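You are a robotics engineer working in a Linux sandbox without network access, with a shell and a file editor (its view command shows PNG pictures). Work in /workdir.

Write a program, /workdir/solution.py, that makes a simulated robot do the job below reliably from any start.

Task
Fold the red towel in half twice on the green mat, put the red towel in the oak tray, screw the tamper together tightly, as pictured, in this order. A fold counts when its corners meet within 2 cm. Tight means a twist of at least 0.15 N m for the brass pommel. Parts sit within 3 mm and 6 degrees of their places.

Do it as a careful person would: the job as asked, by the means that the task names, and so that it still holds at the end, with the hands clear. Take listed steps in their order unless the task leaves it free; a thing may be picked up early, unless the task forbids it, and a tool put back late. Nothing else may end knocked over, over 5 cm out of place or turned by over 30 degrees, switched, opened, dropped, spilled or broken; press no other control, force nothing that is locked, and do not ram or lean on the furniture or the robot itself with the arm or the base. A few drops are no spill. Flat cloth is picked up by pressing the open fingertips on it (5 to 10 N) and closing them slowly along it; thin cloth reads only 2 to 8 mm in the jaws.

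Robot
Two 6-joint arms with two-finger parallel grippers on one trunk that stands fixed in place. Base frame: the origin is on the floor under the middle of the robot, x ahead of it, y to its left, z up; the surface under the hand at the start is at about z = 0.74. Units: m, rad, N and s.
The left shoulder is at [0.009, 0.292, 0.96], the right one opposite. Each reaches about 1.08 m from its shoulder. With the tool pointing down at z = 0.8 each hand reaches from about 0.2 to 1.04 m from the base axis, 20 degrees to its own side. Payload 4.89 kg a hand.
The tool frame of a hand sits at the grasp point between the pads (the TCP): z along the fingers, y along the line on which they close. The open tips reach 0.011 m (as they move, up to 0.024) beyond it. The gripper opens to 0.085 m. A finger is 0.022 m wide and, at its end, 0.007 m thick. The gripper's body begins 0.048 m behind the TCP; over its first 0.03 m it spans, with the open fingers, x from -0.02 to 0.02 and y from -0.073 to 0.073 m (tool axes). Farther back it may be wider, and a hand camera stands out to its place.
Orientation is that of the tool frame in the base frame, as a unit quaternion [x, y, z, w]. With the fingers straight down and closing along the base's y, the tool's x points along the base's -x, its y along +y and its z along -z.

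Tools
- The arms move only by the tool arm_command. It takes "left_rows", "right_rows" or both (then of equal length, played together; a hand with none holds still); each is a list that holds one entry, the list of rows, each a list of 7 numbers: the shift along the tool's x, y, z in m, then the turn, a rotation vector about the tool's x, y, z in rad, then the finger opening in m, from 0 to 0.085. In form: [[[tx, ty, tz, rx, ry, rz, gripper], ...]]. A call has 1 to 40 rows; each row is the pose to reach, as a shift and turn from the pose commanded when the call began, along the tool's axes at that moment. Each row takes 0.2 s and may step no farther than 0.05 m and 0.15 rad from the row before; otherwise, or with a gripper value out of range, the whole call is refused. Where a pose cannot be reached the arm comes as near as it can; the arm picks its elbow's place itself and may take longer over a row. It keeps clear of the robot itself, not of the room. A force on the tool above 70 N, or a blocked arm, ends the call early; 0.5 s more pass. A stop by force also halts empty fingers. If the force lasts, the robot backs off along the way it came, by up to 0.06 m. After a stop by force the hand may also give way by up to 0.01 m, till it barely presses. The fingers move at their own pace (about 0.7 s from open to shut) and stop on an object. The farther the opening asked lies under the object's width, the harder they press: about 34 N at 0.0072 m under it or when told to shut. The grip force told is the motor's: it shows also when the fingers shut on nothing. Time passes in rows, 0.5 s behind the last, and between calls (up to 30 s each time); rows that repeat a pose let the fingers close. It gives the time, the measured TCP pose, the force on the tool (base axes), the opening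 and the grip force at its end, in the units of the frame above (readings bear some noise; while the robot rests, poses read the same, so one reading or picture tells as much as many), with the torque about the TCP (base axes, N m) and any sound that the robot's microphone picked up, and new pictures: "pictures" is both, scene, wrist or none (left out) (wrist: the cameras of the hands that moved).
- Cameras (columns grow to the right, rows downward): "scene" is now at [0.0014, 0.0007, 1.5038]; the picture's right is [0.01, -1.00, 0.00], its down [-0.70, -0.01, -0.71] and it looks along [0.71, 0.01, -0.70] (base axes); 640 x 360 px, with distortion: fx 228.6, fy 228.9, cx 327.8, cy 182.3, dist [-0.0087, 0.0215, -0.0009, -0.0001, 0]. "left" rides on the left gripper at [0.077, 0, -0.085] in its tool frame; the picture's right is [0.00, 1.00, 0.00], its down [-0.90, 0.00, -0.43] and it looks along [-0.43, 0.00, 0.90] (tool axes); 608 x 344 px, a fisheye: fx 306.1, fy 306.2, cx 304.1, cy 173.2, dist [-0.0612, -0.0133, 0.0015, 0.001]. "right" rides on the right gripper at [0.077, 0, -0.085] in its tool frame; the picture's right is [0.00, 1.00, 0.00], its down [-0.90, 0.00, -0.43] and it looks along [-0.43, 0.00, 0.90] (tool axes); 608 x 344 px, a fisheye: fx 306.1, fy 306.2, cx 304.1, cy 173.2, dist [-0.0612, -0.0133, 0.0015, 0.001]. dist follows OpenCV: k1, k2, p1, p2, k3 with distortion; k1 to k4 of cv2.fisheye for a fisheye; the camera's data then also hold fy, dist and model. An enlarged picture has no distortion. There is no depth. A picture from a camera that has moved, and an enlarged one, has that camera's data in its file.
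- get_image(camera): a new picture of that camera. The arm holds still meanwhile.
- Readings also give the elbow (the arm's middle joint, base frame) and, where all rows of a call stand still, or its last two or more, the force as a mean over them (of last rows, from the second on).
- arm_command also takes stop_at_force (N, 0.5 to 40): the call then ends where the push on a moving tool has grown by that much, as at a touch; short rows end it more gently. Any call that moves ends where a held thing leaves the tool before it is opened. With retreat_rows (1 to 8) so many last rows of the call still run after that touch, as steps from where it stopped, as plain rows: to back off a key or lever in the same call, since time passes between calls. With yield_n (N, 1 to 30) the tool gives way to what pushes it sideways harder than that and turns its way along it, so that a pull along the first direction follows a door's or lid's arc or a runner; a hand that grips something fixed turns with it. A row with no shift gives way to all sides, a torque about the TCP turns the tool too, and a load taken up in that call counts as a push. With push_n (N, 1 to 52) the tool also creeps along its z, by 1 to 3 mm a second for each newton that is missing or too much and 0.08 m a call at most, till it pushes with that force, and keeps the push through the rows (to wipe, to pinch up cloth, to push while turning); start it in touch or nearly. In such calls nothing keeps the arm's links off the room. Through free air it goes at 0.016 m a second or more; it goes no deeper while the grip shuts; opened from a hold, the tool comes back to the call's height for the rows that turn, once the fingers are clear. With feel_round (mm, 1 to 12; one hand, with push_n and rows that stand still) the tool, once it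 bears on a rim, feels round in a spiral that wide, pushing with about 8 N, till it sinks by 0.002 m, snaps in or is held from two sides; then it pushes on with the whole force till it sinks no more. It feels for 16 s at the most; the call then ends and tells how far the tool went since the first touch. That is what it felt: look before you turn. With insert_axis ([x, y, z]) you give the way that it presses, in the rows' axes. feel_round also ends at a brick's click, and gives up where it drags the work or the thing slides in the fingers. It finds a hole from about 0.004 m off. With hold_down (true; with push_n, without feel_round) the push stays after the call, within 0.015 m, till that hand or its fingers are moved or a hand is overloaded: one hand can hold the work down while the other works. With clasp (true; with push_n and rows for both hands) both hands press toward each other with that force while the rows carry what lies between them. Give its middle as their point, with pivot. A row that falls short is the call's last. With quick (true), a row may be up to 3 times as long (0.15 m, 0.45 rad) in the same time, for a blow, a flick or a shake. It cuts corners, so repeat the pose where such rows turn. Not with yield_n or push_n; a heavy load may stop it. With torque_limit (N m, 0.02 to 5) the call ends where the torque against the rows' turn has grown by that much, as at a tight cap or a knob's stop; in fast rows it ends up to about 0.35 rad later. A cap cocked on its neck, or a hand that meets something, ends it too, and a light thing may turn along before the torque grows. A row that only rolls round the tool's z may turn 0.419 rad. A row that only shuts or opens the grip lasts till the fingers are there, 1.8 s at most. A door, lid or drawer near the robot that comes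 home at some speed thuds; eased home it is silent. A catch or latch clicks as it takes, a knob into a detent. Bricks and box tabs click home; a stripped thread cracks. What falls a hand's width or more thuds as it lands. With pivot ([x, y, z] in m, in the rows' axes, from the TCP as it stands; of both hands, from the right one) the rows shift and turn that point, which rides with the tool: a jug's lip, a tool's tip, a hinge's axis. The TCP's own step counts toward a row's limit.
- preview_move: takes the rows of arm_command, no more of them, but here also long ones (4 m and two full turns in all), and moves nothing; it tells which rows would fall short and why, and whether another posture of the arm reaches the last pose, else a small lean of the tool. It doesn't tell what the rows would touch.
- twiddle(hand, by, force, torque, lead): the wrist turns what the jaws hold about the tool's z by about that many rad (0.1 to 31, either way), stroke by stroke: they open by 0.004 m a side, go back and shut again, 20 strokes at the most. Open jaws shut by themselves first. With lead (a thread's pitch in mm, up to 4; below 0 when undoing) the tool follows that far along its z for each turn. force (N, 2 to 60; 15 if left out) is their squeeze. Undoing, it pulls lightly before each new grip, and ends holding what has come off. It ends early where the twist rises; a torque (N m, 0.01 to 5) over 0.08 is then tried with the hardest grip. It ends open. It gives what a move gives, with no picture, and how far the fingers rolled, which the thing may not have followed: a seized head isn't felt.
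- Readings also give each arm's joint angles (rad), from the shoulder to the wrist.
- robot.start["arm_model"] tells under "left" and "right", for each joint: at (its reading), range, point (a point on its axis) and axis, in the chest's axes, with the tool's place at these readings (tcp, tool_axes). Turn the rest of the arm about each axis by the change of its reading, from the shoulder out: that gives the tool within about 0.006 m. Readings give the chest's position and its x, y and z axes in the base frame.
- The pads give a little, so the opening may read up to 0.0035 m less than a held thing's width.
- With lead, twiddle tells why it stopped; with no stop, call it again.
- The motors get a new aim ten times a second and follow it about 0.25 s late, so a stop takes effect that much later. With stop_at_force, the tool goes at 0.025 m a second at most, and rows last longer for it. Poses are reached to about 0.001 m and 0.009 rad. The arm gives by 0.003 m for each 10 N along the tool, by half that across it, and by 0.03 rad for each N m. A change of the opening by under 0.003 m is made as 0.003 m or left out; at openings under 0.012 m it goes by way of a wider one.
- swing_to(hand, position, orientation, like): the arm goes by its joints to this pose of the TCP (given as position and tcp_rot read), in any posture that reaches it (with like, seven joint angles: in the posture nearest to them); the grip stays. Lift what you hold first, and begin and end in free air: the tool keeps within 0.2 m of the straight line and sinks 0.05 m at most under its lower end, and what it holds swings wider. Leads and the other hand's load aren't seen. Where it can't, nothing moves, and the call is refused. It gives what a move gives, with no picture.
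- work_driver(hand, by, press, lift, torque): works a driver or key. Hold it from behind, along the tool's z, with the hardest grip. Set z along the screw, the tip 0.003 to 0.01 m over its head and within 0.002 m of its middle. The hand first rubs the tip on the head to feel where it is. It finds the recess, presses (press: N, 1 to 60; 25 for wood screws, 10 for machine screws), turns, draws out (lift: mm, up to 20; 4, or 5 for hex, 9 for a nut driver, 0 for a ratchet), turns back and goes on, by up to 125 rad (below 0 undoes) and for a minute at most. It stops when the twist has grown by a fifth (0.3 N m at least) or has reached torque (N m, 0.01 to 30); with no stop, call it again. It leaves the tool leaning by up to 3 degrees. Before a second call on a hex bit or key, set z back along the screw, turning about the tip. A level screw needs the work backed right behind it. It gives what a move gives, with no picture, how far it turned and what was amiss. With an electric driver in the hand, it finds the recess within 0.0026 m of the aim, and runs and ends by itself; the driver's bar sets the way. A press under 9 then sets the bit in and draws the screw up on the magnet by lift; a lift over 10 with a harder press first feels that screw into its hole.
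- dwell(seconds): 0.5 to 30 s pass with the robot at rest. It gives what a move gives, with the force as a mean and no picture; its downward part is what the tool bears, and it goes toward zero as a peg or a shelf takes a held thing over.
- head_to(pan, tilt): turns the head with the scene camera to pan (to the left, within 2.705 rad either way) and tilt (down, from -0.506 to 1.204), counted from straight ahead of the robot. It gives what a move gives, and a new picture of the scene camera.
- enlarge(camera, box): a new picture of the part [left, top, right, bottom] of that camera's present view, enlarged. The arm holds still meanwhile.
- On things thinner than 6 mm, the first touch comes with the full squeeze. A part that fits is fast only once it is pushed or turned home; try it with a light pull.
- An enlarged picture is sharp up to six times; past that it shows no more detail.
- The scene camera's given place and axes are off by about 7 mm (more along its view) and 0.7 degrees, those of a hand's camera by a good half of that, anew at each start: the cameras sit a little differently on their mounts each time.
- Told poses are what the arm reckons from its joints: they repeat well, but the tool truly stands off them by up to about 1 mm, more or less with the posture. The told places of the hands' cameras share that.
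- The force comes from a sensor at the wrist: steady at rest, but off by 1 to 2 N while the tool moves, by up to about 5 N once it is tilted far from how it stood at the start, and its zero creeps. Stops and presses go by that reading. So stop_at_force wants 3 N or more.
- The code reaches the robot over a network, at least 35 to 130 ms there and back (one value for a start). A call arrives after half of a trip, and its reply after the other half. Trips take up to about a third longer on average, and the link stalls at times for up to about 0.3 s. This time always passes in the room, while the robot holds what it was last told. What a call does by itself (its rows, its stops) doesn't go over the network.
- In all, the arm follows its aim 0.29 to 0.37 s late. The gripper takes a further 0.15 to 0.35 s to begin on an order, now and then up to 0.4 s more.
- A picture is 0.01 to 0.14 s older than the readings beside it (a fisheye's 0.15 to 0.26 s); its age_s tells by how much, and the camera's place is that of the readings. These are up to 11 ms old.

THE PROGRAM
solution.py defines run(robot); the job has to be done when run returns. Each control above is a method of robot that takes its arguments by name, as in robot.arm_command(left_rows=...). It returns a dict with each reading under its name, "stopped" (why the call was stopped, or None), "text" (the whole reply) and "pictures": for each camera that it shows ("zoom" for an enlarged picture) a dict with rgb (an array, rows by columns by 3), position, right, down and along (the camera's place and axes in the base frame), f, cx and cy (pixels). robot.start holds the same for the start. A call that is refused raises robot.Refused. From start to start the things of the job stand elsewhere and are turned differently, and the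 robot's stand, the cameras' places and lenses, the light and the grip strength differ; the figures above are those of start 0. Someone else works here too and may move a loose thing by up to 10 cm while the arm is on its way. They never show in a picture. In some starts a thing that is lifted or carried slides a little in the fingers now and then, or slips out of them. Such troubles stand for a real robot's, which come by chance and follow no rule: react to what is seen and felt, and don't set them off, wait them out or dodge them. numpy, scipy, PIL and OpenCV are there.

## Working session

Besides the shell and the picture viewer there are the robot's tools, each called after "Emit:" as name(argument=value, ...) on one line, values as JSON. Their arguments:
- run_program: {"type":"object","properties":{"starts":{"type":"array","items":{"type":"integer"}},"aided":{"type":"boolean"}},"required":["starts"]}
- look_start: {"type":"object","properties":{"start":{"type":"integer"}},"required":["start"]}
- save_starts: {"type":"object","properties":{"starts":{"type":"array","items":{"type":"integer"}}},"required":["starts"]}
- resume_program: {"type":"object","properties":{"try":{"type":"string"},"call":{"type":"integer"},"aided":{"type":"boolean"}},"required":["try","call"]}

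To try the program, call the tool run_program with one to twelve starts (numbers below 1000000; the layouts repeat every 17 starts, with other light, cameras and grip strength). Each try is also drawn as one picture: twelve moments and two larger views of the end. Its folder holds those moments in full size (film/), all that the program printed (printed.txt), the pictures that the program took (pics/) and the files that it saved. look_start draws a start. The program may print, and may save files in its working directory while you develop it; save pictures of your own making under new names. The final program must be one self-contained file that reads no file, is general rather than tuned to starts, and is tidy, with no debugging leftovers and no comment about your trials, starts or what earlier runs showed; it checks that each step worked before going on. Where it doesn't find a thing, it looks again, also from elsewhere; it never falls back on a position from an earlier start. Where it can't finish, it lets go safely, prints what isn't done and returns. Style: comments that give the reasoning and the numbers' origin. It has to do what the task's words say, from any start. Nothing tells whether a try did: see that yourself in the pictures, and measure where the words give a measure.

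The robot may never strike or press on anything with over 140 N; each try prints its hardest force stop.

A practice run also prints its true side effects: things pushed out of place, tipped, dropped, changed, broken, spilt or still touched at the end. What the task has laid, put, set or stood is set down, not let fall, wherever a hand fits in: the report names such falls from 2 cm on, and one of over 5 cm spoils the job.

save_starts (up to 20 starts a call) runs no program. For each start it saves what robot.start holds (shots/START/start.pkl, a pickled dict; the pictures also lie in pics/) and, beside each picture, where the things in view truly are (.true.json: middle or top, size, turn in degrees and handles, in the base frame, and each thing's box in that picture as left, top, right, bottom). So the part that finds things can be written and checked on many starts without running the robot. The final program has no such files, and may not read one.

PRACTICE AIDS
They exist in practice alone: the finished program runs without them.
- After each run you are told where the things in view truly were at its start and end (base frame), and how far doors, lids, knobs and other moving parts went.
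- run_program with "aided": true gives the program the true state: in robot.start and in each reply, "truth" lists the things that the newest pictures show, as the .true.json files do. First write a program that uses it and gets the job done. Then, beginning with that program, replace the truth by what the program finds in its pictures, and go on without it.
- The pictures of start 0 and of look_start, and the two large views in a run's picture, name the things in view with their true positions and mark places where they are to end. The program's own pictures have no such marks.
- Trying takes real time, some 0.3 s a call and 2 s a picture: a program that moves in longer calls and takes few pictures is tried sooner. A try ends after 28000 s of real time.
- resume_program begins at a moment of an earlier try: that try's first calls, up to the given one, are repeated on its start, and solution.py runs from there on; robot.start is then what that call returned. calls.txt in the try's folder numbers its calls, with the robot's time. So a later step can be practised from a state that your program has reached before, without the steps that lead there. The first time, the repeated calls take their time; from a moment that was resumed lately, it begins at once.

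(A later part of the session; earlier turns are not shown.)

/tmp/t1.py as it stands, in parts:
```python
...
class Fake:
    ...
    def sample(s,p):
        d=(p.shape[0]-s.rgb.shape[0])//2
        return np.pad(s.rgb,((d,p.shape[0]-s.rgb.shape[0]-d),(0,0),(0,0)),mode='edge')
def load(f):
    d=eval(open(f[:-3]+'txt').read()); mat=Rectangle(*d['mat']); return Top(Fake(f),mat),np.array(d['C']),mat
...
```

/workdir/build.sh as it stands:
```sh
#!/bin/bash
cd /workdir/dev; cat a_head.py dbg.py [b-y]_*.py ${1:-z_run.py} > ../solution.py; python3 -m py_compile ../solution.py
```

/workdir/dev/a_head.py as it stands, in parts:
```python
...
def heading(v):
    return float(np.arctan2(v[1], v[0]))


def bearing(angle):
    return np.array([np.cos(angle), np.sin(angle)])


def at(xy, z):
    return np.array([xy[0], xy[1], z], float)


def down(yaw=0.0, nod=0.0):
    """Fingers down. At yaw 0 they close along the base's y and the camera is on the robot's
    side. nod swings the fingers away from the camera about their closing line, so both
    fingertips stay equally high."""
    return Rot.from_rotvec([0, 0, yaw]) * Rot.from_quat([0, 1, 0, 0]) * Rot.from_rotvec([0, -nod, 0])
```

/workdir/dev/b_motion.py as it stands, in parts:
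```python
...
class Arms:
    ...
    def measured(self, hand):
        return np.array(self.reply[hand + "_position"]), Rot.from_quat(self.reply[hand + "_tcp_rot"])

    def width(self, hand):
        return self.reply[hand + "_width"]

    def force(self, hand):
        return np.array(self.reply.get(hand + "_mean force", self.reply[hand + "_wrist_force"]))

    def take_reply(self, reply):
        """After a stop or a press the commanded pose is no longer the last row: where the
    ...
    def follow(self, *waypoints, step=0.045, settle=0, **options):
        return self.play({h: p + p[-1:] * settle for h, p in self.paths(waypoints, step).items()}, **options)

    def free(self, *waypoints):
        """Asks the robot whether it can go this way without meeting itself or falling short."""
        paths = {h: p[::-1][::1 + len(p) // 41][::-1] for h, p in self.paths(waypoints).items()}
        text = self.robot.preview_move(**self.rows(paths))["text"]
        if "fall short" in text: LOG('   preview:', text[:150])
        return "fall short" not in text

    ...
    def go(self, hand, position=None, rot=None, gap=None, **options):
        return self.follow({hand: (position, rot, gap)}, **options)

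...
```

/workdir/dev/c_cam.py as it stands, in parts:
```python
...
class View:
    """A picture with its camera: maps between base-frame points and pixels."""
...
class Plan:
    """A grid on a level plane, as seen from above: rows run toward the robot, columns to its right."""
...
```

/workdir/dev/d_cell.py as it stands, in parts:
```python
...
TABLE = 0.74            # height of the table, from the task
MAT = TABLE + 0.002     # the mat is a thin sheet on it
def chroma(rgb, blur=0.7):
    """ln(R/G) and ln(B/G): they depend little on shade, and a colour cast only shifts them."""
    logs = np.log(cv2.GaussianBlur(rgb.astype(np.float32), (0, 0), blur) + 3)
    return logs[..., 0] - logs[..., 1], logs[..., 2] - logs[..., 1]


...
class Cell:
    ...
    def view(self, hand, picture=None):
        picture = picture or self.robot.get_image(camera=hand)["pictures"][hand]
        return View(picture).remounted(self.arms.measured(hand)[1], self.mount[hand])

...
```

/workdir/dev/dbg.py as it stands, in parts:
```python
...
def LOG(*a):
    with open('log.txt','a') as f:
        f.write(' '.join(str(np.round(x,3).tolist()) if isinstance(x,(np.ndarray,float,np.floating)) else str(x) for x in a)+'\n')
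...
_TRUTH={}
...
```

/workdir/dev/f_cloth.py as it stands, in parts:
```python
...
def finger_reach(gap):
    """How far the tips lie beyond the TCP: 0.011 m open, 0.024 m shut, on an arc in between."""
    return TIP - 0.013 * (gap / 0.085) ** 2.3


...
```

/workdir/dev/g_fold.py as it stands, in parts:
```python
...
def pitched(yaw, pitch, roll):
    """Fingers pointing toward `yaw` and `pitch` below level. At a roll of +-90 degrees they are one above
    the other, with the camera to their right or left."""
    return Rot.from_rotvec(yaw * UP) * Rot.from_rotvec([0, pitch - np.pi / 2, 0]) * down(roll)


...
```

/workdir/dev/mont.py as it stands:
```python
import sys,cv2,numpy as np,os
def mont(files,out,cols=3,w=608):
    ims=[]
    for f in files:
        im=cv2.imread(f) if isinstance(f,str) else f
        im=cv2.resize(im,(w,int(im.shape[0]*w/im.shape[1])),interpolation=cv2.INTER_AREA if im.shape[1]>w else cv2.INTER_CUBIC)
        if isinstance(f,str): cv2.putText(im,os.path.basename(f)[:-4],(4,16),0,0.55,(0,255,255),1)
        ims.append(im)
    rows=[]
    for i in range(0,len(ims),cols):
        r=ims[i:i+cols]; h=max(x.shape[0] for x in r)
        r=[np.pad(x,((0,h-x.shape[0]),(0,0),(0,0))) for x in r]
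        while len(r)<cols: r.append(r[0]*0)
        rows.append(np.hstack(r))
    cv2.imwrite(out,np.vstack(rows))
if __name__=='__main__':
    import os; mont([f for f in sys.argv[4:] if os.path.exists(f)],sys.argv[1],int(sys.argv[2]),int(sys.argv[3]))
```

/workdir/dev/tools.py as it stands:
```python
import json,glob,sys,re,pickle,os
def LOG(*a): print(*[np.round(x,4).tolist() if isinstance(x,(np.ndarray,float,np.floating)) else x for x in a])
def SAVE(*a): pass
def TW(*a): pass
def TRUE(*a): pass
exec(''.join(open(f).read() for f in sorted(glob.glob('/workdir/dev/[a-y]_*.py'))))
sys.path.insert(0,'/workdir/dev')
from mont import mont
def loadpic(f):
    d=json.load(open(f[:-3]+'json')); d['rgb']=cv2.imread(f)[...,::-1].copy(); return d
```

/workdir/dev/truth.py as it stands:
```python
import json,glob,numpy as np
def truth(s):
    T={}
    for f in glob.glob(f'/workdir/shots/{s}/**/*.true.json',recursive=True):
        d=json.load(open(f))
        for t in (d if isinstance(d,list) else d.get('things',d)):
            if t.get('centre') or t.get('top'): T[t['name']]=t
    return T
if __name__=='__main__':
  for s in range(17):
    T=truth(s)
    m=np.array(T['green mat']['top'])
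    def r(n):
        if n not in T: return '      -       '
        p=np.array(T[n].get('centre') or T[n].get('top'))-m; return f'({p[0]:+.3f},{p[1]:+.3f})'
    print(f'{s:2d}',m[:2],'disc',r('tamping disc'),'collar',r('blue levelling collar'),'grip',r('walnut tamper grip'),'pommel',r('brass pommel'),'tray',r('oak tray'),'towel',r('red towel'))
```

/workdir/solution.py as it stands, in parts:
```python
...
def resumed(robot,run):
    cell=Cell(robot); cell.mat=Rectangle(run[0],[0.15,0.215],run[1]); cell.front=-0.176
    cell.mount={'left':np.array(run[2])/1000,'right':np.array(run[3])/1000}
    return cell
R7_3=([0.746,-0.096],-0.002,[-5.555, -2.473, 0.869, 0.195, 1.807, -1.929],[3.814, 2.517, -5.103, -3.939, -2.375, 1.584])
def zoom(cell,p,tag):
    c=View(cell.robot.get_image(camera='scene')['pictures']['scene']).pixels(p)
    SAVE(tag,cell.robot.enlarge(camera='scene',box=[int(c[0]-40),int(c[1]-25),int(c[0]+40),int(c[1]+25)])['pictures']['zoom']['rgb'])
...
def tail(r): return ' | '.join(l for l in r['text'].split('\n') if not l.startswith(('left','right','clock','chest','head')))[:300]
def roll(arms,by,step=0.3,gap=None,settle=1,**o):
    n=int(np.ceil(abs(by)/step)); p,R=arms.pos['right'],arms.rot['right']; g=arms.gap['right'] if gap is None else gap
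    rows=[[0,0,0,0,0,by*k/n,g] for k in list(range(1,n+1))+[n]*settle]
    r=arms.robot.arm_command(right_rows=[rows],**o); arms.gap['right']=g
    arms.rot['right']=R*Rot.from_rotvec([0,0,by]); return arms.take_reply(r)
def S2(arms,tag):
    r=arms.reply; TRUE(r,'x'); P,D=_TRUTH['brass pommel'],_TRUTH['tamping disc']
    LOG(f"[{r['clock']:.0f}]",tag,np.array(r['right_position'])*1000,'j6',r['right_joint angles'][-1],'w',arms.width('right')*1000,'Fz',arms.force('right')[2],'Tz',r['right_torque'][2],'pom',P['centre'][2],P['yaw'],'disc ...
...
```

```bash
cd /workdir; cut -c1-330 runs/041_start3/log.txt | sed 's/\.0\([], ]\)/\1/g'; cat runs/041_start3/printed.txt
```

```text
[189] begin [685.1, -125.9, 833.2] j6 0.243 w 33.7 Fz 0.2 Tz 0.01 pom 0.816 -62 disc [0.685, -0.125] -54 rel 352 stopped in row 7 (right hand): the force on the tool changed by as much as was asked; the 
[192] roll [685.2, -125.7, 833] j6 1.244 w 33.7 Fz 4 Tz 0.02 pom 0.815 -119 disc [0.685, -0.125] -54 rel 295 None
[193] roll [685.5, -125.6, 832.8] j6 2.243 w 33.7 Fz 2.3 Tz 0.03 pom 0.815 -176 disc [0.685, -0.125] -54 rel 238 None
[203] roll [685.8, -125.7, 830.5] j6 0.25 w 32.5 Fz 5 Tz 0.03 pom 0.815 71 disc [0.685, -0.125] -54 rel 125 None
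[205] roll [685.4, -126, 830.1] j6 2.243 w 32.5 Fz 4.1 Tz 0.02 pom 0.815 -44 disc [0.685, -0.125] -54 rel 10 None
[216] roll [685.3, -125.7, 827.2] j6 0.244 w 34 Fz 3.9 Tz 0.03 pom 0.814 -158 disc [0.685, -0.125] -54 rel 256 None
[218] roll [685.5, -125.6, 826.8] j6 2.246 w 34 Fz 4.1 Tz 0.03 pom 0.814 87 disc [0.685, -0.125] -54 rel 141 None
[228] roll [685.6, -125.7, 824] j6 0.241 w 33.2 Fz 5.9 Tz 0.02 pom 0.813 -27 disc [0.685, -0.125] -54 rel 27 None
[230] roll [685.7, -125.4, 823.8] j6 1.449 w 33.2 Fz 0.5 Tz -0.01 pom 0.813 -97 disc [0.685, -0.125] -56 rel 319 stopped in row 6 (right hand): the torque grew by the amount asked; the commanded pose is 
stopped in row 6 (right hand): the torque grew by the amount asked; the commanded pose is now the measured one
[236] regrip [685.6, -125.4, 823.9] j6 -0.565 w 32.5 Fz 0.06 Tz 0 pom 0.813 -96 disc [0.685, -0.125] -56 rel 320 None
[239] pushed [685.9, -125.3, 823.9] j6 -0.567 w 32.5 Fz 23.38 Tz 0.03 pom 0.813 -96 disc [0.686, -0.125] -56 rel 320 None
[240] creep [686, -125.1, 823.7] j6 -0.504 w 32.5 Fz 24.16 Tz 0.01 pom 0.813 -100 disc [0.686, -0.125] -56 rel 316 None
[242] creep [686.2, -125, 823.6] j6 -0.449 w 32.5 Fz 24.5 Tz 0.03 pom 0.813 -104 disc [0.686, -0.125] -56 rel 312 None
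[243] creep [686.2, -124.9, 823.5] j6 -0.386 w 32.5 Fz 24.26 Tz 0.04 pom 0.813 -107 disc [0.686, -0.125] -56 rel 309 None
[245] creep [686.4, -124.8, 823.4] j6 -0.328 w 32.5 Fz 24.38 Tz 0.03 pom 0.813 -111 disc [0.686, -0.125] -56 rel 305 None
[246] creep [686.5, -124.8, 823.4] j6 -0.271 w 32.5 Fz 25.65 Tz 0.04 pom 0.813 -114 disc [0.686, -0.125] -56 rel 302 None
[248] creep [686.7, -125, 823.2] j6 -0.206 w 32.5 Fz 24.29 Tz -0.03 pom 0.813 -118 disc [0.686, -0.125] -56 rel 298 None
[249] creep [686.8, -124.9, 823.2] j6 -0.15 w 32.5 Fz 25.4 Tz 0.04 pom 0.813 -121 disc [0.686, -0.125] -56 rel 295 None
[251] creep [686.9, -125, 823.2] j6 -0.087 w 32.5 Fz 24.44 Tz 0.03 pom 0.813 -125 disc [0.686, -0.125] -56 rel 291 None
[252] creep [687, -125, 823.1] j6 -0.026 w 32.5 Fz 25.53 Tz 0.05 pom 0.813 -128 disc [0.687, -0.124] -56 rel 288 None
[254] creep [687.1, -125, 823.1] j6 0.03 w 32.5 Fz 24.75 Tz 0.04 pom 0.813 -131 disc [0.687, -0.124] -57 rel 286 None
[255] creep [687.2, -125, 823.1] j6 0.091 w 32.5 Fz 25.18 Tz 0.05 pom 0.813 -135 disc [0.687, -0.124] -57 rel 282 None
[257] creep [687.2, -125, 823.1] j6 0.154 w 32.5 Fz 24.98 Tz 0.05 pom 0.813 -138 disc [0.687, -0.124] -57 rel 279 None
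[258] creep [687.2, -125, 823] j6 0.209 w 32.5 Fz 24.81 Tz 0.05 pom 0.813 -142 disc [0.687, -0.124] -57 rel 275 None
[260] creep [687.3, -124.8, 822.9] j6 0.272 w 32.5 Fz 25.46 Tz 0.06 pom 0.813 -145 disc [0.687, -0.124] -57 rel 272 None
[262] undo [687.3, -124.8, 822.9] j6 0.237 w 32.5 Fz 24.13 Tz -0.04 pom 0.813 -143 disc [0.687, -0.124] -57 rel 274 None
[263] undo [687.3, -124.9, 822.8] j6 0.197 w 32.5 Fz 25.09 Tz -0.04 pom 0.813 -141 disc [0.687, -0.124] -57 rel 276 None
[265] undo [687.3, -124.9, 822.8] j6 0.157 w 32.5 Fz 25.34 Tz -0.06 pom 0.813 -139 disc [0.687, -0.124] -57 rel 278 None
[266] undo [687.3, -124.8, 822.7] j6 0.119 w 32.5 Fz 25.1 Tz -0.05 pom 0.813 -137 disc [0.687, -0.124] -57 rel 280 None
[268] undo [687.4, -124.9, 822.7] j6 0.077 w 32.5 Fz 25.05 Tz -0.05 pom 0.813 -134 disc [0.687, -0.124] -57 rel 283 None
[269] undo [687.4, -124.8, 822.7] j6 0.042 w 32.5 Fz 24.25 Tz -0.04 pom 0.813 -132 disc [0.687, -0.124] -57 rel 285 None
[271] undo [687.4, -124.8, 822.7] j6 0.002 w 32.5 Fz 25.15 Tz -0.05 pom 0.813 -130 disc [0.687, -0.124] -56 rel 286 None
[272] undo [687.5, -124.8, 822.7] j6 -0.045 w 32.5 Fz 25.29 Tz -0.05 pom 0.813 -127 disc [0.687, -0.124] -56 rel 289 None
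[274] undo [687.5, -124.8, 822.7] j6 -0.084 w 32.5 Fz 24.68 Tz -0.04 pom 0.813 -125 disc [0.687, -0.124] -56 rel 291 None
[275] undo [687.6, -124.8, 822.6] j6 -0.122 w 32.5 Fz 24.35 Tz -0.03 pom 0.813 -123 disc [0.687, -0.124] -56 rel 293 None
```

```bash
cd /workdir; python3 - <<'EOF'
s=open('dev/exp8.txt').read()
open('dev/exp8_lib.txt','w').write(s[:s.index('def run(robot)')])
EOF
cat > dev/exp8.txt <<'EOF'
def run(robot):
    cell=resumed(robot,R7_3)
    arms=cell.arms; arms.gap['right']=0; S2(arms,'begin')
    xy=arms.pos['right'][:2].copy(); z=arms.pos['right'][2]; turned=0
    for stroke in range(6):
        by=2.0 if not stroke else 4.5
        n=int(np.ceil(by/0.3))
        rows=[[0,0,0.00125*by*k/n/6.28,0,0,by*k/n,0] for k in range(1,n+1)]
        r=robot.arm_command(right_rows=[rows+rows[-1:]],torque_limit=0.12,pictures='wrist'); arms.take_reply(r); turned+=by; S2(arms,f'roll {turned}')
        if r['stopped'] or turned>21: break
        arms.go('right',gap=0.046,settle=2); roll(arms,-4.5,0.4); arms.go('right',at(xy,z-0.00125*turned/6.28),gap=0.046,settle=1); arms.go('right',gap=0,settle=2)
    arms.go('right',gap=0.046,settle=2); roll(arms,-2.0,0.4); arms.go('right',at(xy,z-0.003),gap=0.046,settle=1); arms.go('right',gap=0,settle=4,pictures='wrist'); S2(arms,'regrip')
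    roll(arms,0.001,settle=8,push_n=25,pictures='wrist'); S2(arms,'pushed')
    for k in range(14):
        r=roll(arms,0.06,step=0.03,settle=2,push_n=25,pictures='wrist'); S2(arms,'creep')
        if abs(r['right_torque'][2])>0.3: break
    for k in range(10):
        r=roll(arms,-0.04,step=0.02,settle=2,push_n=25,pictures='wrist'); S2(arms,'undo')
EOF
cd dev; cat x_common.txt exp7_lib.txt exp8_lib.txt exp8.txt > zz.txt; cd ..; ./build.sh zz.txt
```

```text
(no output)
```

Emit:
resume_program(try="runs/040_start3", call=82, aided=true)

```text
start 3: the program ran to its end; ended at 293 s after 52 calls; force stops 0; side effects: tp collar is still touched; tp grip is still touched; tp top is still touched; picture: runs/042_start3/film.png
truly, at the start (base frame, m): red towel middle [0.783, -0.088, 0.763], its own corners [[0.728, -0.098, 0.743], [0.813, -0.185, 0.749], [0.817, -0.104, 0.795], [0.804, 0.027, 0.743]], 25% lying open; green mat top [0.745, -0.095, 0.742], turned -90.0 degrees; towel tray top [0.723, 0.239, 0.746], turned -91.0 degrees; tamping disc middle [1.057, -0.33, 0.777], turned -48.0 degrees; blue levelling collar middle [0.655, -0.357, 0.745], turned 100.0 degrees; walnut tamper grip middle [0.827, -0.474, 0.758], turned -178.0 degrees; brass pommel middle [0.758, -0.362, 0.749], turned -57.0 degrees; new seal middle [0.675, -0.503, 0.745], turned -90.0 degrees; brass crown disc middle [0.655, -0.581, 0.745], turned -90.0 degrees; knurled nut middle [0.655, -0.653, 0.748], turned -90.0 degrees; cracked seal middle [0.76, -0.503, 0.745], turned -90.0 degrees; oak tray middle [0.723, 0.239, 0.754], turned -91.0 degrees; yellow tray middle [0.72, -0.76, 0.751], turned -90.0 degrees
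truly, at the end (base frame, m): red towel middle [0.749, 0.251, 0.768], its own corners [[0.754, 0.227, 0.747], [0.812, 0.305, 0.751], [0.81, 0.185, 0.755], [0.668, 0.296, 0.747]], 24% lying open; green mat top [0.745, -0.095, 0.742], turned -90.0 degrees; towel tray top [0.723, 0.239, 0.746], turned -91.0 degrees; tamping disc middle [0.683, -0.121, 0.779], turned 126.0 degrees; blue levelling collar middle [0.683, -0.12, 0.762], turned -86.0 degrees; walnut tamper grip middle [0.683, -0.121, 0.785], turned 3.0 degrees; brass pommel middle [0.683, -0.121, 0.812], turned 112.0 degrees; oak tray middle [0.723, 0.239, 0.754], turned -91.0 degrees; leaflet middle [1.039, -0.028, 0.873], turned -91.0 degrees
```

```bash
cd /workdir; cut -c1-200 runs/042_start3/log.txt | sed 's/\.0\([], ]\)/\1/g'; cat runs/042_start3/printed.txt
```

```text
[189] begin [685.1, -125.9, 833.2] j6 0.243 w 33.7 Fz 0.2 Tz 0.01 pom 0.816 -62 disc [0.685, -0.125] -54 rel 352 stopped in row 7 (right hand): the force on the tool changed by as much as was as
[192] roll 2 [685.4, -125.6, 832.8] j6 2.239 w 33.7 Fz -0.7 Tz 0.03 pom 0.815 -176 disc [0.685, -0.125] -54 rel 238 None
[204] roll 6.5 [685.4, -125.9, 832.1] j6 2.243 w 32.8 Fz 0 Tz 0.04 pom 0.814 -75 disc [0.685, -0.125] -54 rel 339 None
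[216] roll 11 [685.2, -125.8, 829.9] j6 2.244 w 32.5 Fz -0.8 Tz 0.03 pom 0.814 28 disc [0.685, -0.126] -57 rel 85 None
[228] roll 15.5 [685.1, -125.5, 830.2] j6 2.244 w 33.2 Fz -0.1 Tz 0.02 pom 0.813 131 disc [0.685, -0.124] -66 rel 197 None
[240] roll 20 [685.6, -126.1, 828.3] j6 2.239 w 33.7 Fz -0.3 Tz 0.02 pom 0.812 -126 disc [0.685, -0.126] -122 rel 356 None
[251] roll 24.5 [683.8, -125.3, 829.3] j6 0.01 w 34 Fz 0.5 Tz -0.04 pom 0.812 104 disc [0.682, -0.125] 117 rel 347 stopped in row 9 (right hand): the torque grew by the amount asked; the comma
[258] regrip [684, -125.6, 830.4] j6 -1.997 w 33.7 Fz -0.26 Tz -0.01 pom 0.812 105 disc [0.683, -0.125] 117 rel 348 None
[261] pushed [683.5, -125.8, 822.7] j6 -1.998 w 33.7 Fz 20.01 Tz 0.08 pom 0.812 103 disc [0.682, -0.125] 116 rel 347 None
[262] creep [683.9, -125.4, 822.2] j6 -1.941 w 33.7 Fz 23.71 Tz 0.11 pom 0.812 100 disc [0.683, -0.124] 114 rel 346 None
[264] creep [683.9, -125.7, 816.7] j6 -1.878 w 34 Fz 17.89 Tz 0.08 pom 0.812 100 disc [0.683, -0.124] 114 rel 346 None
[265] creep [684.1, -125.8, 809.7] j6 -1.82 w 34 Fz 18.62 Tz 0.07 pom 0.812 99 disc [0.683, -0.124] 114 rel 345 None
[267] creep [684.1, -125.5, 802.9] j6 -1.758 w 33.7 Fz 18.87 Tz 0.01 pom 0.812 99 disc [0.683, -0.124] 113 rel 346 None
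[268] creep [684, -125.6, 799] j6 -1.696 w 33.7 Fz 19.79 Tz -0.03 pom 0.812 99 disc [0.683, -0.124] 113 rel 346 None
[270] creep [683.9, -125.5, 791.8] j6 -1.634 w 33.7 Fz 17.97 Tz -0.09 pom 0.812 99 disc [0.683, -0.124] 113 rel 346 None
[271] creep [684.1, -126, 790.4] j6 -1.58 w 33.2 Fz 24.39 Tz 0.18 pom 0.812 99 disc [0.683, -0.124] 113 rel 346 None
[273] creep [684.2, -126.1, 790.4] j6 -1.525 w 32.8 Fz 24.93 Tz 0.16 pom 0.812 98 disc [0.683, -0.123] 112 rel 346 None
[274] creep [684.2, -126.2, 790.5] j6 -1.464 w 32.5 Fz 25.57 Tz 0.25 pom 0.812 97 disc [0.684, -0.123] 111 rel 346 None
[276] creep [684.4, -125.5, 790.5] j6 -1.407 w 32.5 Fz 24.88 Tz 0.3 pom 0.812 94 disc [0.684, -0.122] 108 rel 346 None
[278] creep [684.8, -125.2, 790.7] j6 -1.347 w 32.5 Fz 25 Tz 0.32 pom 0.812 90 disc [0.685, -0.122] 104 rel 346 None
[279] undo [685, -125, 790.7] j6 -1.365 w 32.5 Fz 24.52 Tz -0.25 pom 0.812 91 disc [0.685, -0.122] 106 rel 345 None
[281] undo [685.3, -124.4, 790.7] j6 -1.405 w 32.5 Fz 24.7 Tz -0.28 pom 0.812 94 disc [0.685, -0.121] 108 rel 346 None
[282] undo [685.3, -124.3, 790.7] j6 -1.445 w 32.5 Fz 24.8 Tz -0.27 pom 0.812 96 disc [0.685, -0.121] 110 rel 346 None
[284] undo [685.3, -124.1, 790.7] j6 -1.487 w 32.5 Fz 24.41 Tz -0.26 pom 0.812 98 disc [0.685, -0.121] 112 rel 346 None
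[285] undo [685.4, -123.9, 790.7] j6 -1.527 w 32.5 Fz 24.64 Tz -0.27 pom 0.812 101 disc [0.685, -0.121] 115 rel 346 None
[287] undo [685.4, -123.9, 790.8] j6 -1.566 w 32.5 Fz 25.13 Tz -0.27 pom 0.812 103 disc [0.684, -0.121] 117 rel 346 None
[288] undo [685.4, -123.7, 790.8] j6 -1.604 w 32.5 Fz 24.87 Tz -0.28 pom 0.812 105 disc [0.684, -0.121] 119 rel 346 None
[290] undo [685.2, -123.7, 790.8] j6 -1.648 w 32.5 Fz 24.79 Tz -0.25 pom 0.812 108 disc [0.684, -0.121] 122 rel 346 None
[291] undo [684.9, -123.8, 790.8] j6 -1.688 w 32.5 Fz 25.06 Tz -0.22 pom 0.812 110 disc [0.684, -0.121] 124 rel 346 None
[293] undo [684.5, -123.9, 790.7] j6 -1.724 w 32.5 Fz 24.48 Tz -0.25 pom 0.812 112 disc [0.683, -0.121] 126 rel 346 None
```

```bash
cd /workdir; cat > dev/exp8.txt <<'EOF'
def run(robot):
    cell=resumed(robot,R7_3)
    arms=cell.arms; arms.gap['right']=0.05; S2(arms,'begin')
    xy=arms.pos['right'][:2].copy(); z=arms.pos['right'][2]
    yaw=heading(xy-arms.model['left'].points[0][:2]); LOG('yaw',yaw)
    arms.go('right',None,down(yaw+np.pi),settle=1); S2(arms,'turned') if 0 else None
    def L(back,lift,gap,pitch=0.8):
        rot=pitched(yaw,pitch,0)
        return {'left':(at(xy+(0.010-back)*bearing(yaw),MAT+0.006+lift)-rot.apply([0.011,0,finger_reach(0.058)]),rot,gap)}
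    arms.follow(L(0.12,0.12,0.085),L(0.06,0.02,0.085))
    LOG('free',arms.free(L(0,0,0.085)))
    arms.follow(L(0,0,0.085),step=0.01,settle=2); arms.go('left',gap=0,settle=4,pictures='both')
    LOG('left',arms.width('left'),arms.force('left'),arms.measured('left')[0]-L(0,0,0)['left'][0],tail(arms.reply))
    zoom(cell,at(xy,0.8),'z')
    arms.go('right',gap=0,settle=4,pictures='wrist'); S2(arms,'regrip')
    for k in range(10):
        r=roll(arms,0.05,step=0.025,settle=2,pictures='wrist'); S2(arms,'creep'); LOG('   L',arms.force('left'),r['left_torque'],_TRUTH['blue levelling collar']['yaw'])
        if abs(r['right_torque'][2])>0.26: break
    for k in range(8):
        r=roll(arms,-0.04,step=0.02,settle=2,pictures='wrist'); S2(arms,'undo')
    arms.go('right',gap=0.046,settle=2)
    r=robot.twiddle(hand='right',by=3,force=30,torque=0.22,lead=1.25); arms.take_reply(r); LOG(tail(r)); arms.gap['right']=0.05
    arms.go('right',pictures='wrist'); S2(arms,'twiddled')
EOF
sed -i 's/down(yaw+np.pi)/down(wrap(yaw+np.pi))/' dev/exp8.txt
cd dev; cat x_common.txt exp7_lib.txt exp8_lib.txt exp8.txt > zz.txt; cd ..; ./build.sh zz.txt
```

```text
(no output)
```

Emit:
resume_program(try="runs/040_start3", call=86, aided=true)

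```text
start 3: the program ran to its end; ended at 339 s after 22 calls; force stops 0; side effects: tp collar is still touched; picture: runs/043_start3/film.png
truly, at the start (base frame, m): red towel middle [0.783, -0.088, 0.763], its own corners [[0.728, -0.098, 0.743], [0.813, -0.185, 0.749], [0.817, -0.104, 0.795], [0.804, 0.027, 0.743]], 25% lying open; green mat top [0.745, -0.095, 0.742], turned -90.0 degrees; towel tray top [0.723, 0.239, 0.746], turned -91.0 degrees; tamping disc middle [1.057, -0.33, 0.777], turned -48.0 degrees; blue levelling collar middle [0.655, -0.357, 0.745], turned 100.0 degrees; walnut tamper grip middle [0.827, -0.474, 0.758], turned -178.0 degrees; brass pommel middle [0.758, -0.362, 0.749], turned -57.0 degrees; new seal middle [0.675, -0.503, 0.745], turned -90.0 degrees; brass crown disc middle [0.655, -0.581, 0.745], turned -90.0 degrees; knurled nut middle [0.655, -0.653, 0.748], turned -90.0 degrees; cracked seal middle [0.76, -0.503, 0.745], turned -90.0 degrees; oak tray middle [0.723, 0.239, 0.754], turned -91.0 degrees; yellow tray middle [0.72, -0.76, 0.751], turned -90.0 degrees
truly, at the end (base frame, m): red towel middle [0.749, 0.251, 0.768], its own corners [[0.754, 0.227, 0.747], [0.812, 0.305, 0.751], [0.81, 0.185, 0.755], [0.668, 0.296, 0.747]], 24% lying open; green mat top [0.745, -0.095, 0.742], turned -90.0 degrees; tamping disc middle [0.686, -0.125, 0.779], turned -104.0 degrees; blue levelling collar middle [0.686, -0.125, 0.762], turned 44.0 degrees; walnut tamper grip middle [0.686, -0.125, 0.785], turned 133.0 degrees; brass pommel middle [0.686, -0.125, 0.812], turned -119.0 degrees; leaflet middle [1.039, -0.028, 0.873], turned -91.0 degrees; oak tray middle [0.723, 0.239, 0.754], turned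 -91.0 degrees; new seal middle [0.675, -0.503, 0.745], turned -90.0 degrees; cracked seal middle [0.76, -0.503, 0.745], turned -90.0 degrees
```

```bash
cd /workdir; cut -c1-330 runs/043_start3/log.txt | sed 's/\.0\([], ]\)/\1/g'; cat runs/043_start3/printed.txt; python3 dev/mont.py /tmp/m.png 2 600 runs/043_start3/d*z.jpg $(ls runs/043_start3/pics/*left.png | tail -1)
```

```text
[291] begin [686.1, -125.4, 831.8] j6 -0.042 w 50.3 Fz -0.05 Tz -0.01 pom 0.812 -108 disc [0.687, -0.125] -103 rel 355 None
yaw -0.717
free True
left 0.057 [3.44, -0.06, -0.98] [0, 0.001, 0] 
[305] regrip [686.3, -125.6, 833] j6 -2.182 w 32.8 Fz 1.49 Tz 0.01 pom 0.812 -109 disc [0.686, -0.125] -104 rel 355 None
[307] creep [686.3, -125.5, 833] j6 -2.136 w 32.8 Fz 2.39 Tz 0.17 pom 0.812 -111 disc [0.686, -0.125] -104 rel 353 None
   L [2.67, 0.48, -1.34] [-0.29, 0.28, -0.41] 43.0
[308] creep [686.4, -125.6, 833] j6 -2.093 w 32.8 Fz 2.67 Tz 0.2 pom 0.812 -114 disc [0.686, -0.125] -104 rel 350 None
   L [2.51, 1.09, -1.39] [-0.4, 0.22, -0.51] 43.0
[310] creep [686.5, -125.4, 833] j6 -2.042 w 32.8 Fz 2.4 Tz 0.27 pom 0.812 -117 disc [0.686, -0.125] -105 rel 348 None
   L [2.42, 1.82, -1.41] [-0.49, 0.2, -0.55] 43.0
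[312] undo [686.5, -125.6, 833] j6 -2.072 w 32.8 Fz 2.39 Tz 0.05 pom 0.812 -117 disc [0.686, -0.125] -104 rel 347 None
[313] undo [686.1, -125.5, 832.9] j6 -2.112 w 32.5 Fz 2.91 Tz -0.07 pom 0.812 -116 disc [0.686, -0.125] -104 rel 348 None
[315] undo [686.2, -125.5, 832.9] j6 -2.147 w 32.5 Fz 2.7 Tz -0.12 pom 0.812 -114 disc [0.686, -0.125] -104 rel 350 None
[316] undo [686.2, -125.4, 832.9] j6 -2.189 w 32.5 Fz 2.5 Tz -0.09 pom 0.812 -112 disc [0.686, -0.125] -104 rel 352 None
[318] undo [686.2, -125.3, 832.9] j6 -2.231 w 32.5 Fz 2.57 Tz -0.13 pom 0.812 -109 disc [0.686, -0.125] -104 rel 355 None
[319] undo [686.2, -125.4, 832.9] j6 -2.267 w 32.5 Fz 2.72 Tz -0.18 pom 0.812 -107 disc [0.686, -0.125] -104 rel 357 None
[321] undo [686.4, -125.5, 832.9] j6 -2.309 w 32.5 Fz 2.42 Tz -0.18 pom 0.812 -105 disc [0.686, -0.125] -104 rel 359 None
[322] undo [686.3, -125.5, 832.9] j6 -2.346 w 32.5 Fz 2.44 Tz -0.21 pom 0.812 -103 disc [0.686, -0.125] -104 rel 1 None
fingers rolled: 0.14 | strokes: 2 | stopped: the twist at the wrist rose to the torque asked for
[339] twiddled [687.5, -126.1, 833.7] j6 -2.093 w 48.8 Fz -0.26 Tz 0.01 pom 0.812 -119 disc [0.686, -0.125] -104 rel 345 None
```

View /tmp/m.png

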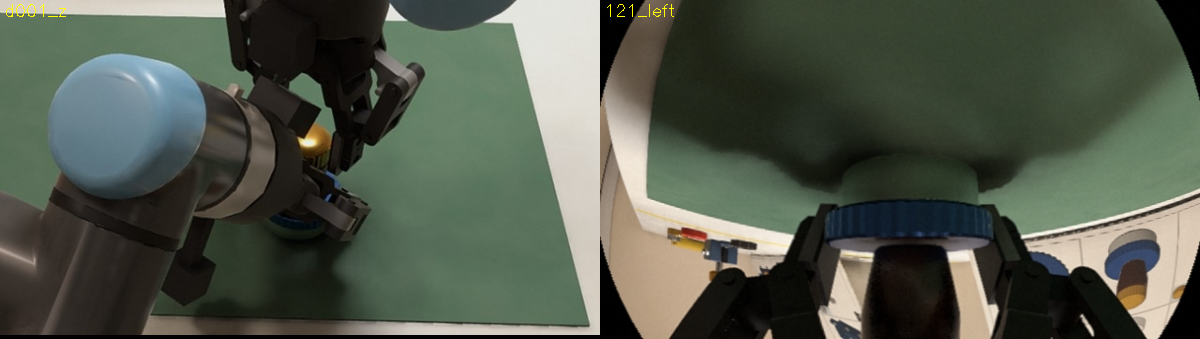

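```bash
cd /workdir; python3 - <<'EOF'
import json,glob,numpy as np
for s in range(17):
    T={}
    for f in glob.glob(f'/workdir/shots/{s}/**/*.true.json',recursive=True):
        d=json.load(open(f))
        for t in (d if isinstance(d,list) else d.get('things',d)):
            if t.get('centre') or t.get('top'): T.setdefault(t['name'],set()).add((tuple(t.get('centre') or t.get('top')),tuple(t.get('size',())),t.get('yaw'),t.get('tilt')))
    m=np.array(list(T['green mat'])[0][0])
    print(s,[(n,[(np.round(np.array(c)-m,3).tolist(),sz,y,tl) for c,sz,y,tl in v]) for n,v in T.items() if n not in ('green mat','red towel','towel tray','oak tray','tamping disc','blue levelling collar','walnut tamper grip','brass pommel','new seal','cracked seal','brass crown disc','knurled nut','yellow tray')])
EOF
```

```text
0 []
1 []
2 []
3 []
4 []
5 []
6 []
7 []
8 []
9 [('leaflet', [([0.301, 0.113, 0.131], (0.42, 0.193, 0.265), -93.0, 0)])]
10 []
11 []
12 []
13 [('leaflet', [([0.295, 0.102, 0.131], (0.42, 0.193, 0.265), -79.0, 0)])]
14 []
15 []
16 []
```

```bash
cd /workdir; cat > dev/h_parts.py <<'EOF'


# ---------------------------------------------------------------------------- seeing the tamper's parts

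class Part:
    """A round part, upright. Heights count from its foot; sizes are measured in close pictures and with the jaws.
    rims: circles (height, radius) that show as edges from above, the widest first.
    tint: the range of ln(R/B) on its top face, less that of the table.
    hold: the width where it is gripped, and how far down the fingertips go."""

    def __init__(self, name, height, rims, tint, hold, stud=None):
        self.name, self.height, self.rims, self.tint, self.stud = name, height, rims, tint, stud
        self.width, self.low = hold


DISC = Part("tamping disc", 0.074, [(0.015, 0.024), (0.024, 0.009)], (-0.25, 0.45), (0.008, 0.04), stud=0.004)
COLLAR = Part("blue collar", 0.010, [(0.010, 0.0285), (0.010, 0.010)], (-3.0, -0.15), (0.058, 0.003))
GRIP = Part("walnut grip", 0.036, [(0.035, 0.0165), (0.036, 0.0045)], (0.0, 1.3), (0.034, 0.016))
POMMEL = Part("brass pommel", 0.018, [(0.012, 0.017)], (0.8, 4.0), (0.034, 0.003))


def edge_field(rgb):
    """Each cell's edge as exp(2i * direction of its normal), shrinking to nothing where the contrast is
    under some 2 % a cell. Shiny metal is now brighter, now darker than the table, so the sign is dropped."""
    logs = np.log(cv2.GaussianBlur(rgb.astype(np.float32), (0, 0), 0.8) + 12)
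    slope = (cv2.Sobel(logs, cv2.CV_32F, 1, 0) + 1j * cv2.Sobel(logs, cv2.CV_32F, 0, 1)) / 8
    return (slope ** 2).mean(-1) / ((np.abs(slope) ** 2).mean(-1) + 0.02 ** 2), np.sqrt((np.abs(slope) ** 2).mean(-1))


def ring(radius, width):
    """Weights on a circle (in cells) that sum to 1, and the directions from its middle."""
    steps = np.arange(-int(radius + 2 * width + 1), int(radius + 2 * width + 2))
    offsets = steps + 1j * steps[:, None]
    weights = np.exp(-0.5 * ((np.abs(offsets) - radius) / width) ** 2)
    return (weights / weights.sum()).astype(np.float32), np.angle(offsets)


def likeness(view, part, centre, half, foot, res):
    """For each cell of a plan: how well the picture shows the part standing there, from 0 to about 1.
    Redrawn from above at a rim's own height, that rim is a true circle of known size."""
    scores = []
    for height, radius in part.rims:
        plan = Plan(centre, half, foot + height, res)
        rgb = view.sample(plan.points)
        field = edge_field(rgb)[0]
        weights, angles = ring(radius / res, 0.7)
        scores.append(cv2.filter2D(field.real, -1, weights * np.cos(2 * angles)) + cv2.filter2D(field.imag, -1, weights * np.sin(2 * angles)))
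        if len(scores) == 1:
            red, blue = chroma(rgb)
            tint = cv2.filter2D(red - blue, -1, ring(0.72 * radius / res, 0.1 * radius / res)[0]) - table_tint(view.rgb)
    return plan, scores, tint


def table_tint(rgb):
    """ln(R/B) of the white table: the picture's brightest unclipped tenth is mostly that."""
    pixels = rgb[::3, ::3].reshape(-1, 3).astype(float)
    pixels = pixels[pixels.max(1) < 250]
    pixels = pixels[pixels.min(1) >= np.percentile(pixels.min(1), 90)]
    return np.median(np.log((pixels[:, 0] + 3) / (pixels[:, 2] + 3)))
EOF
cat > dev/ptest.py <<'EOF'
exec(open('/workdir/dev/tools.py').read())
from truth import truth
NAMES={'tamping disc':DISC,'blue levelling collar':COLLAR,'walnut tamper grip':GRIP,'brass pommel':POMMEL}
for s in range(17):
    T=truth(s); m=np.array(T['green mat']['top'])
    v=View(loadpic(f'/workdir/shots/{s}/pics/000_right.png'))
    vis={t['name'] for t in (lambda d: d if isinstance(d,list) else d.get('things',d))(json.load(open(f'/workdir/shots/{s}/pics/000_right.true.json')))}
    out=[]
    for n,p in NAMES.items():
        if n not in vis: out.append('      -'); continue
        plan,sc,tint=likeness(v,p,m[:2]+[0.08,-0.2],np.array([0.3,0.35]),TABLE,0.001)
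        d=np.linalg.norm(plan.xy-T[n]['centre'][:2],axis=-1); S=sum(sc)/len(sc)
        k=np.unravel_index(np.where(d<0.012,S,-1).argmax(),S.shape)
        ok=(tint>p.tint[0])&(tint<p.tint[1])
        j=np.unravel_index(np.where((d>0.02)&ok,S,-1).argmax(),S.shape)
        out.append(f"{n[-6:]} {'/'.join('%.2f'%x[k] for x in sc)} t{tint[k]:.2f} x{'/'.join('%.2f'%x[j] for x in sc)}")
    print(s,' | '.join(out))
EOF
python3 dev/ptest.py
```

```text
0 g disc 0.48/0.24 t0.09 x0.59/0.59 | collar 0.95/0.82 t-0.97 x0.14/0.58 | r grip 0.85/0.96 t0.39 x0.84/0.89 | pommel 0.90 t1.06 x0.55
1 g disc 0.07/0.58 t0.07 x0.48/0.79 | collar 0.83/0.69 t-0.89 x0.07/0.66 | r grip 0.72/0.92 t0.39 x0.72/0.90 | pommel 0.85 t0.93 x0.75
2 g disc 0.59/0.39 t0.13 x0.52/0.77 | collar 0.90/0.74 t-0.95 x0.29/0.29 | r grip 0.83/0.96 t0.13 x0.80/0.89 | pommel 0.87 t1.13 x0.76
3 g disc 0.73/0.27 t0.15 x0.59/0.63 | collar 0.87/0.90 t-0.74 x0.10/0.70 | r grip 0.76/0.92 t0.38 x0.90/0.91 | pommel 0.92 t0.96 x0.81
4 g disc 0.31/0.24 t0.06 x0.46/0.67 | collar 0.78/0.66 t-0.87 x0.72/0.33 | r grip 0.80/0.96 t0.28 x0.86/0.92 | pommel 0.87 t1.12 x0.75
5 g disc 0.41/0.36 t0.03 x0.90/0.31 | collar 0.90/0.78 t-0.85 x0.25/0.68 | r grip 0.74/0.95 t0.43 x0.84/0.94 | pommel 0.93 t0.99 x0.77
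6 g disc 0.35/0.56 t0.10 x0.80/0.38 | collar 0.90/0.71 t-0.92 x0.09/0.60 | r grip 0.80/0.96 t0.27 x0.86/0.95 | pommel 0.81 t1.20 x0.81
7 g disc 0.59/0.29 t-0.02 x0.88/0.36 | collar 0.30/0.17 t-0.09 x0.27/0.53 | r grip 0.80/0.94 t0.36 x0.71/0.60 | pommel 0.84 t1.21 x0.68
8 g disc 0.30/0.51 t0.01 x0.88/0.33 | collar 0.88/0.76 t-0.81 x0.18/0.56 | r grip 0.80/0.94 t0.38 x0.85/0.83 | pommel 0.91 t0.98 x0.67
9 g disc 0.43/0.39 t0.17 x0.55/0.63 | collar 0.94/0.85 t-1.01 x0.35/0.40 | r grip 0.85/0.96 t0.22 x0.79/0.83 | pommel 0.80 t0.84 x0.83
10 g disc 0.37/0.64 t0.05 x0.63/0.61 | collar 0.89/0.66 t-0.95 x0.13/0.76 | r grip 0.76/0.93 t0.26 x0.82/0.94 | pommel 0.88 t1.01 x0.72
11 g disc 0.34/0.26 t0.11 x0.43/0.73 | collar 0.26/0.19 t-0.18 x0.18/0.59 | r grip 0.84/0.96 t0.29 x0.79/0.94 | pommel 0.93 t1.19 x0.75
12 g disc 0.63/-0.03 t-0.15 x0.43/0.72 | collar 0.82/0.62 t-0.78 x0.56/0.07 | r grip 0.78/0.92 t0.50 x0.84/0.89 | pommel 0.87 t1.10 x0.69
13 g disc 0.54/0.43 t0.14 x0.51/0.74 | collar 0.90/0.85 t-0.97 x0.17/0.71 | r grip 0.66/0.94 t0.44 x0.87/0.89 | pommel 0.81 t1.11 x0.81
14 g disc 0.63/0.41 t0.22 x0.45/0.72 | collar 0.91/0.72 t-0.67 x0.13/0.22 | r grip 0.71/0.97 t0.40 x0.42/0.84 | pommel 0.77 t0.92 x0.75
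15 g disc 0.30/0.16 t0.16 x0.85/0.34 | collar 0.89/0.72 t-0.67 x0.22/0.32 | r grip 0.23/0.06 t0.36 x0.85/0.95 | pommel 0.72 t0.70 x0.76
16 g disc 0.44/0.39 t0.09 x0.54/0.85 | collar 0.93/0.54 t-0.73 x0.67/0.28 | r grip 0.80/0.95 t0.08 x0.88/0.91 | pommel 0.89 t1.02 x0.76
```

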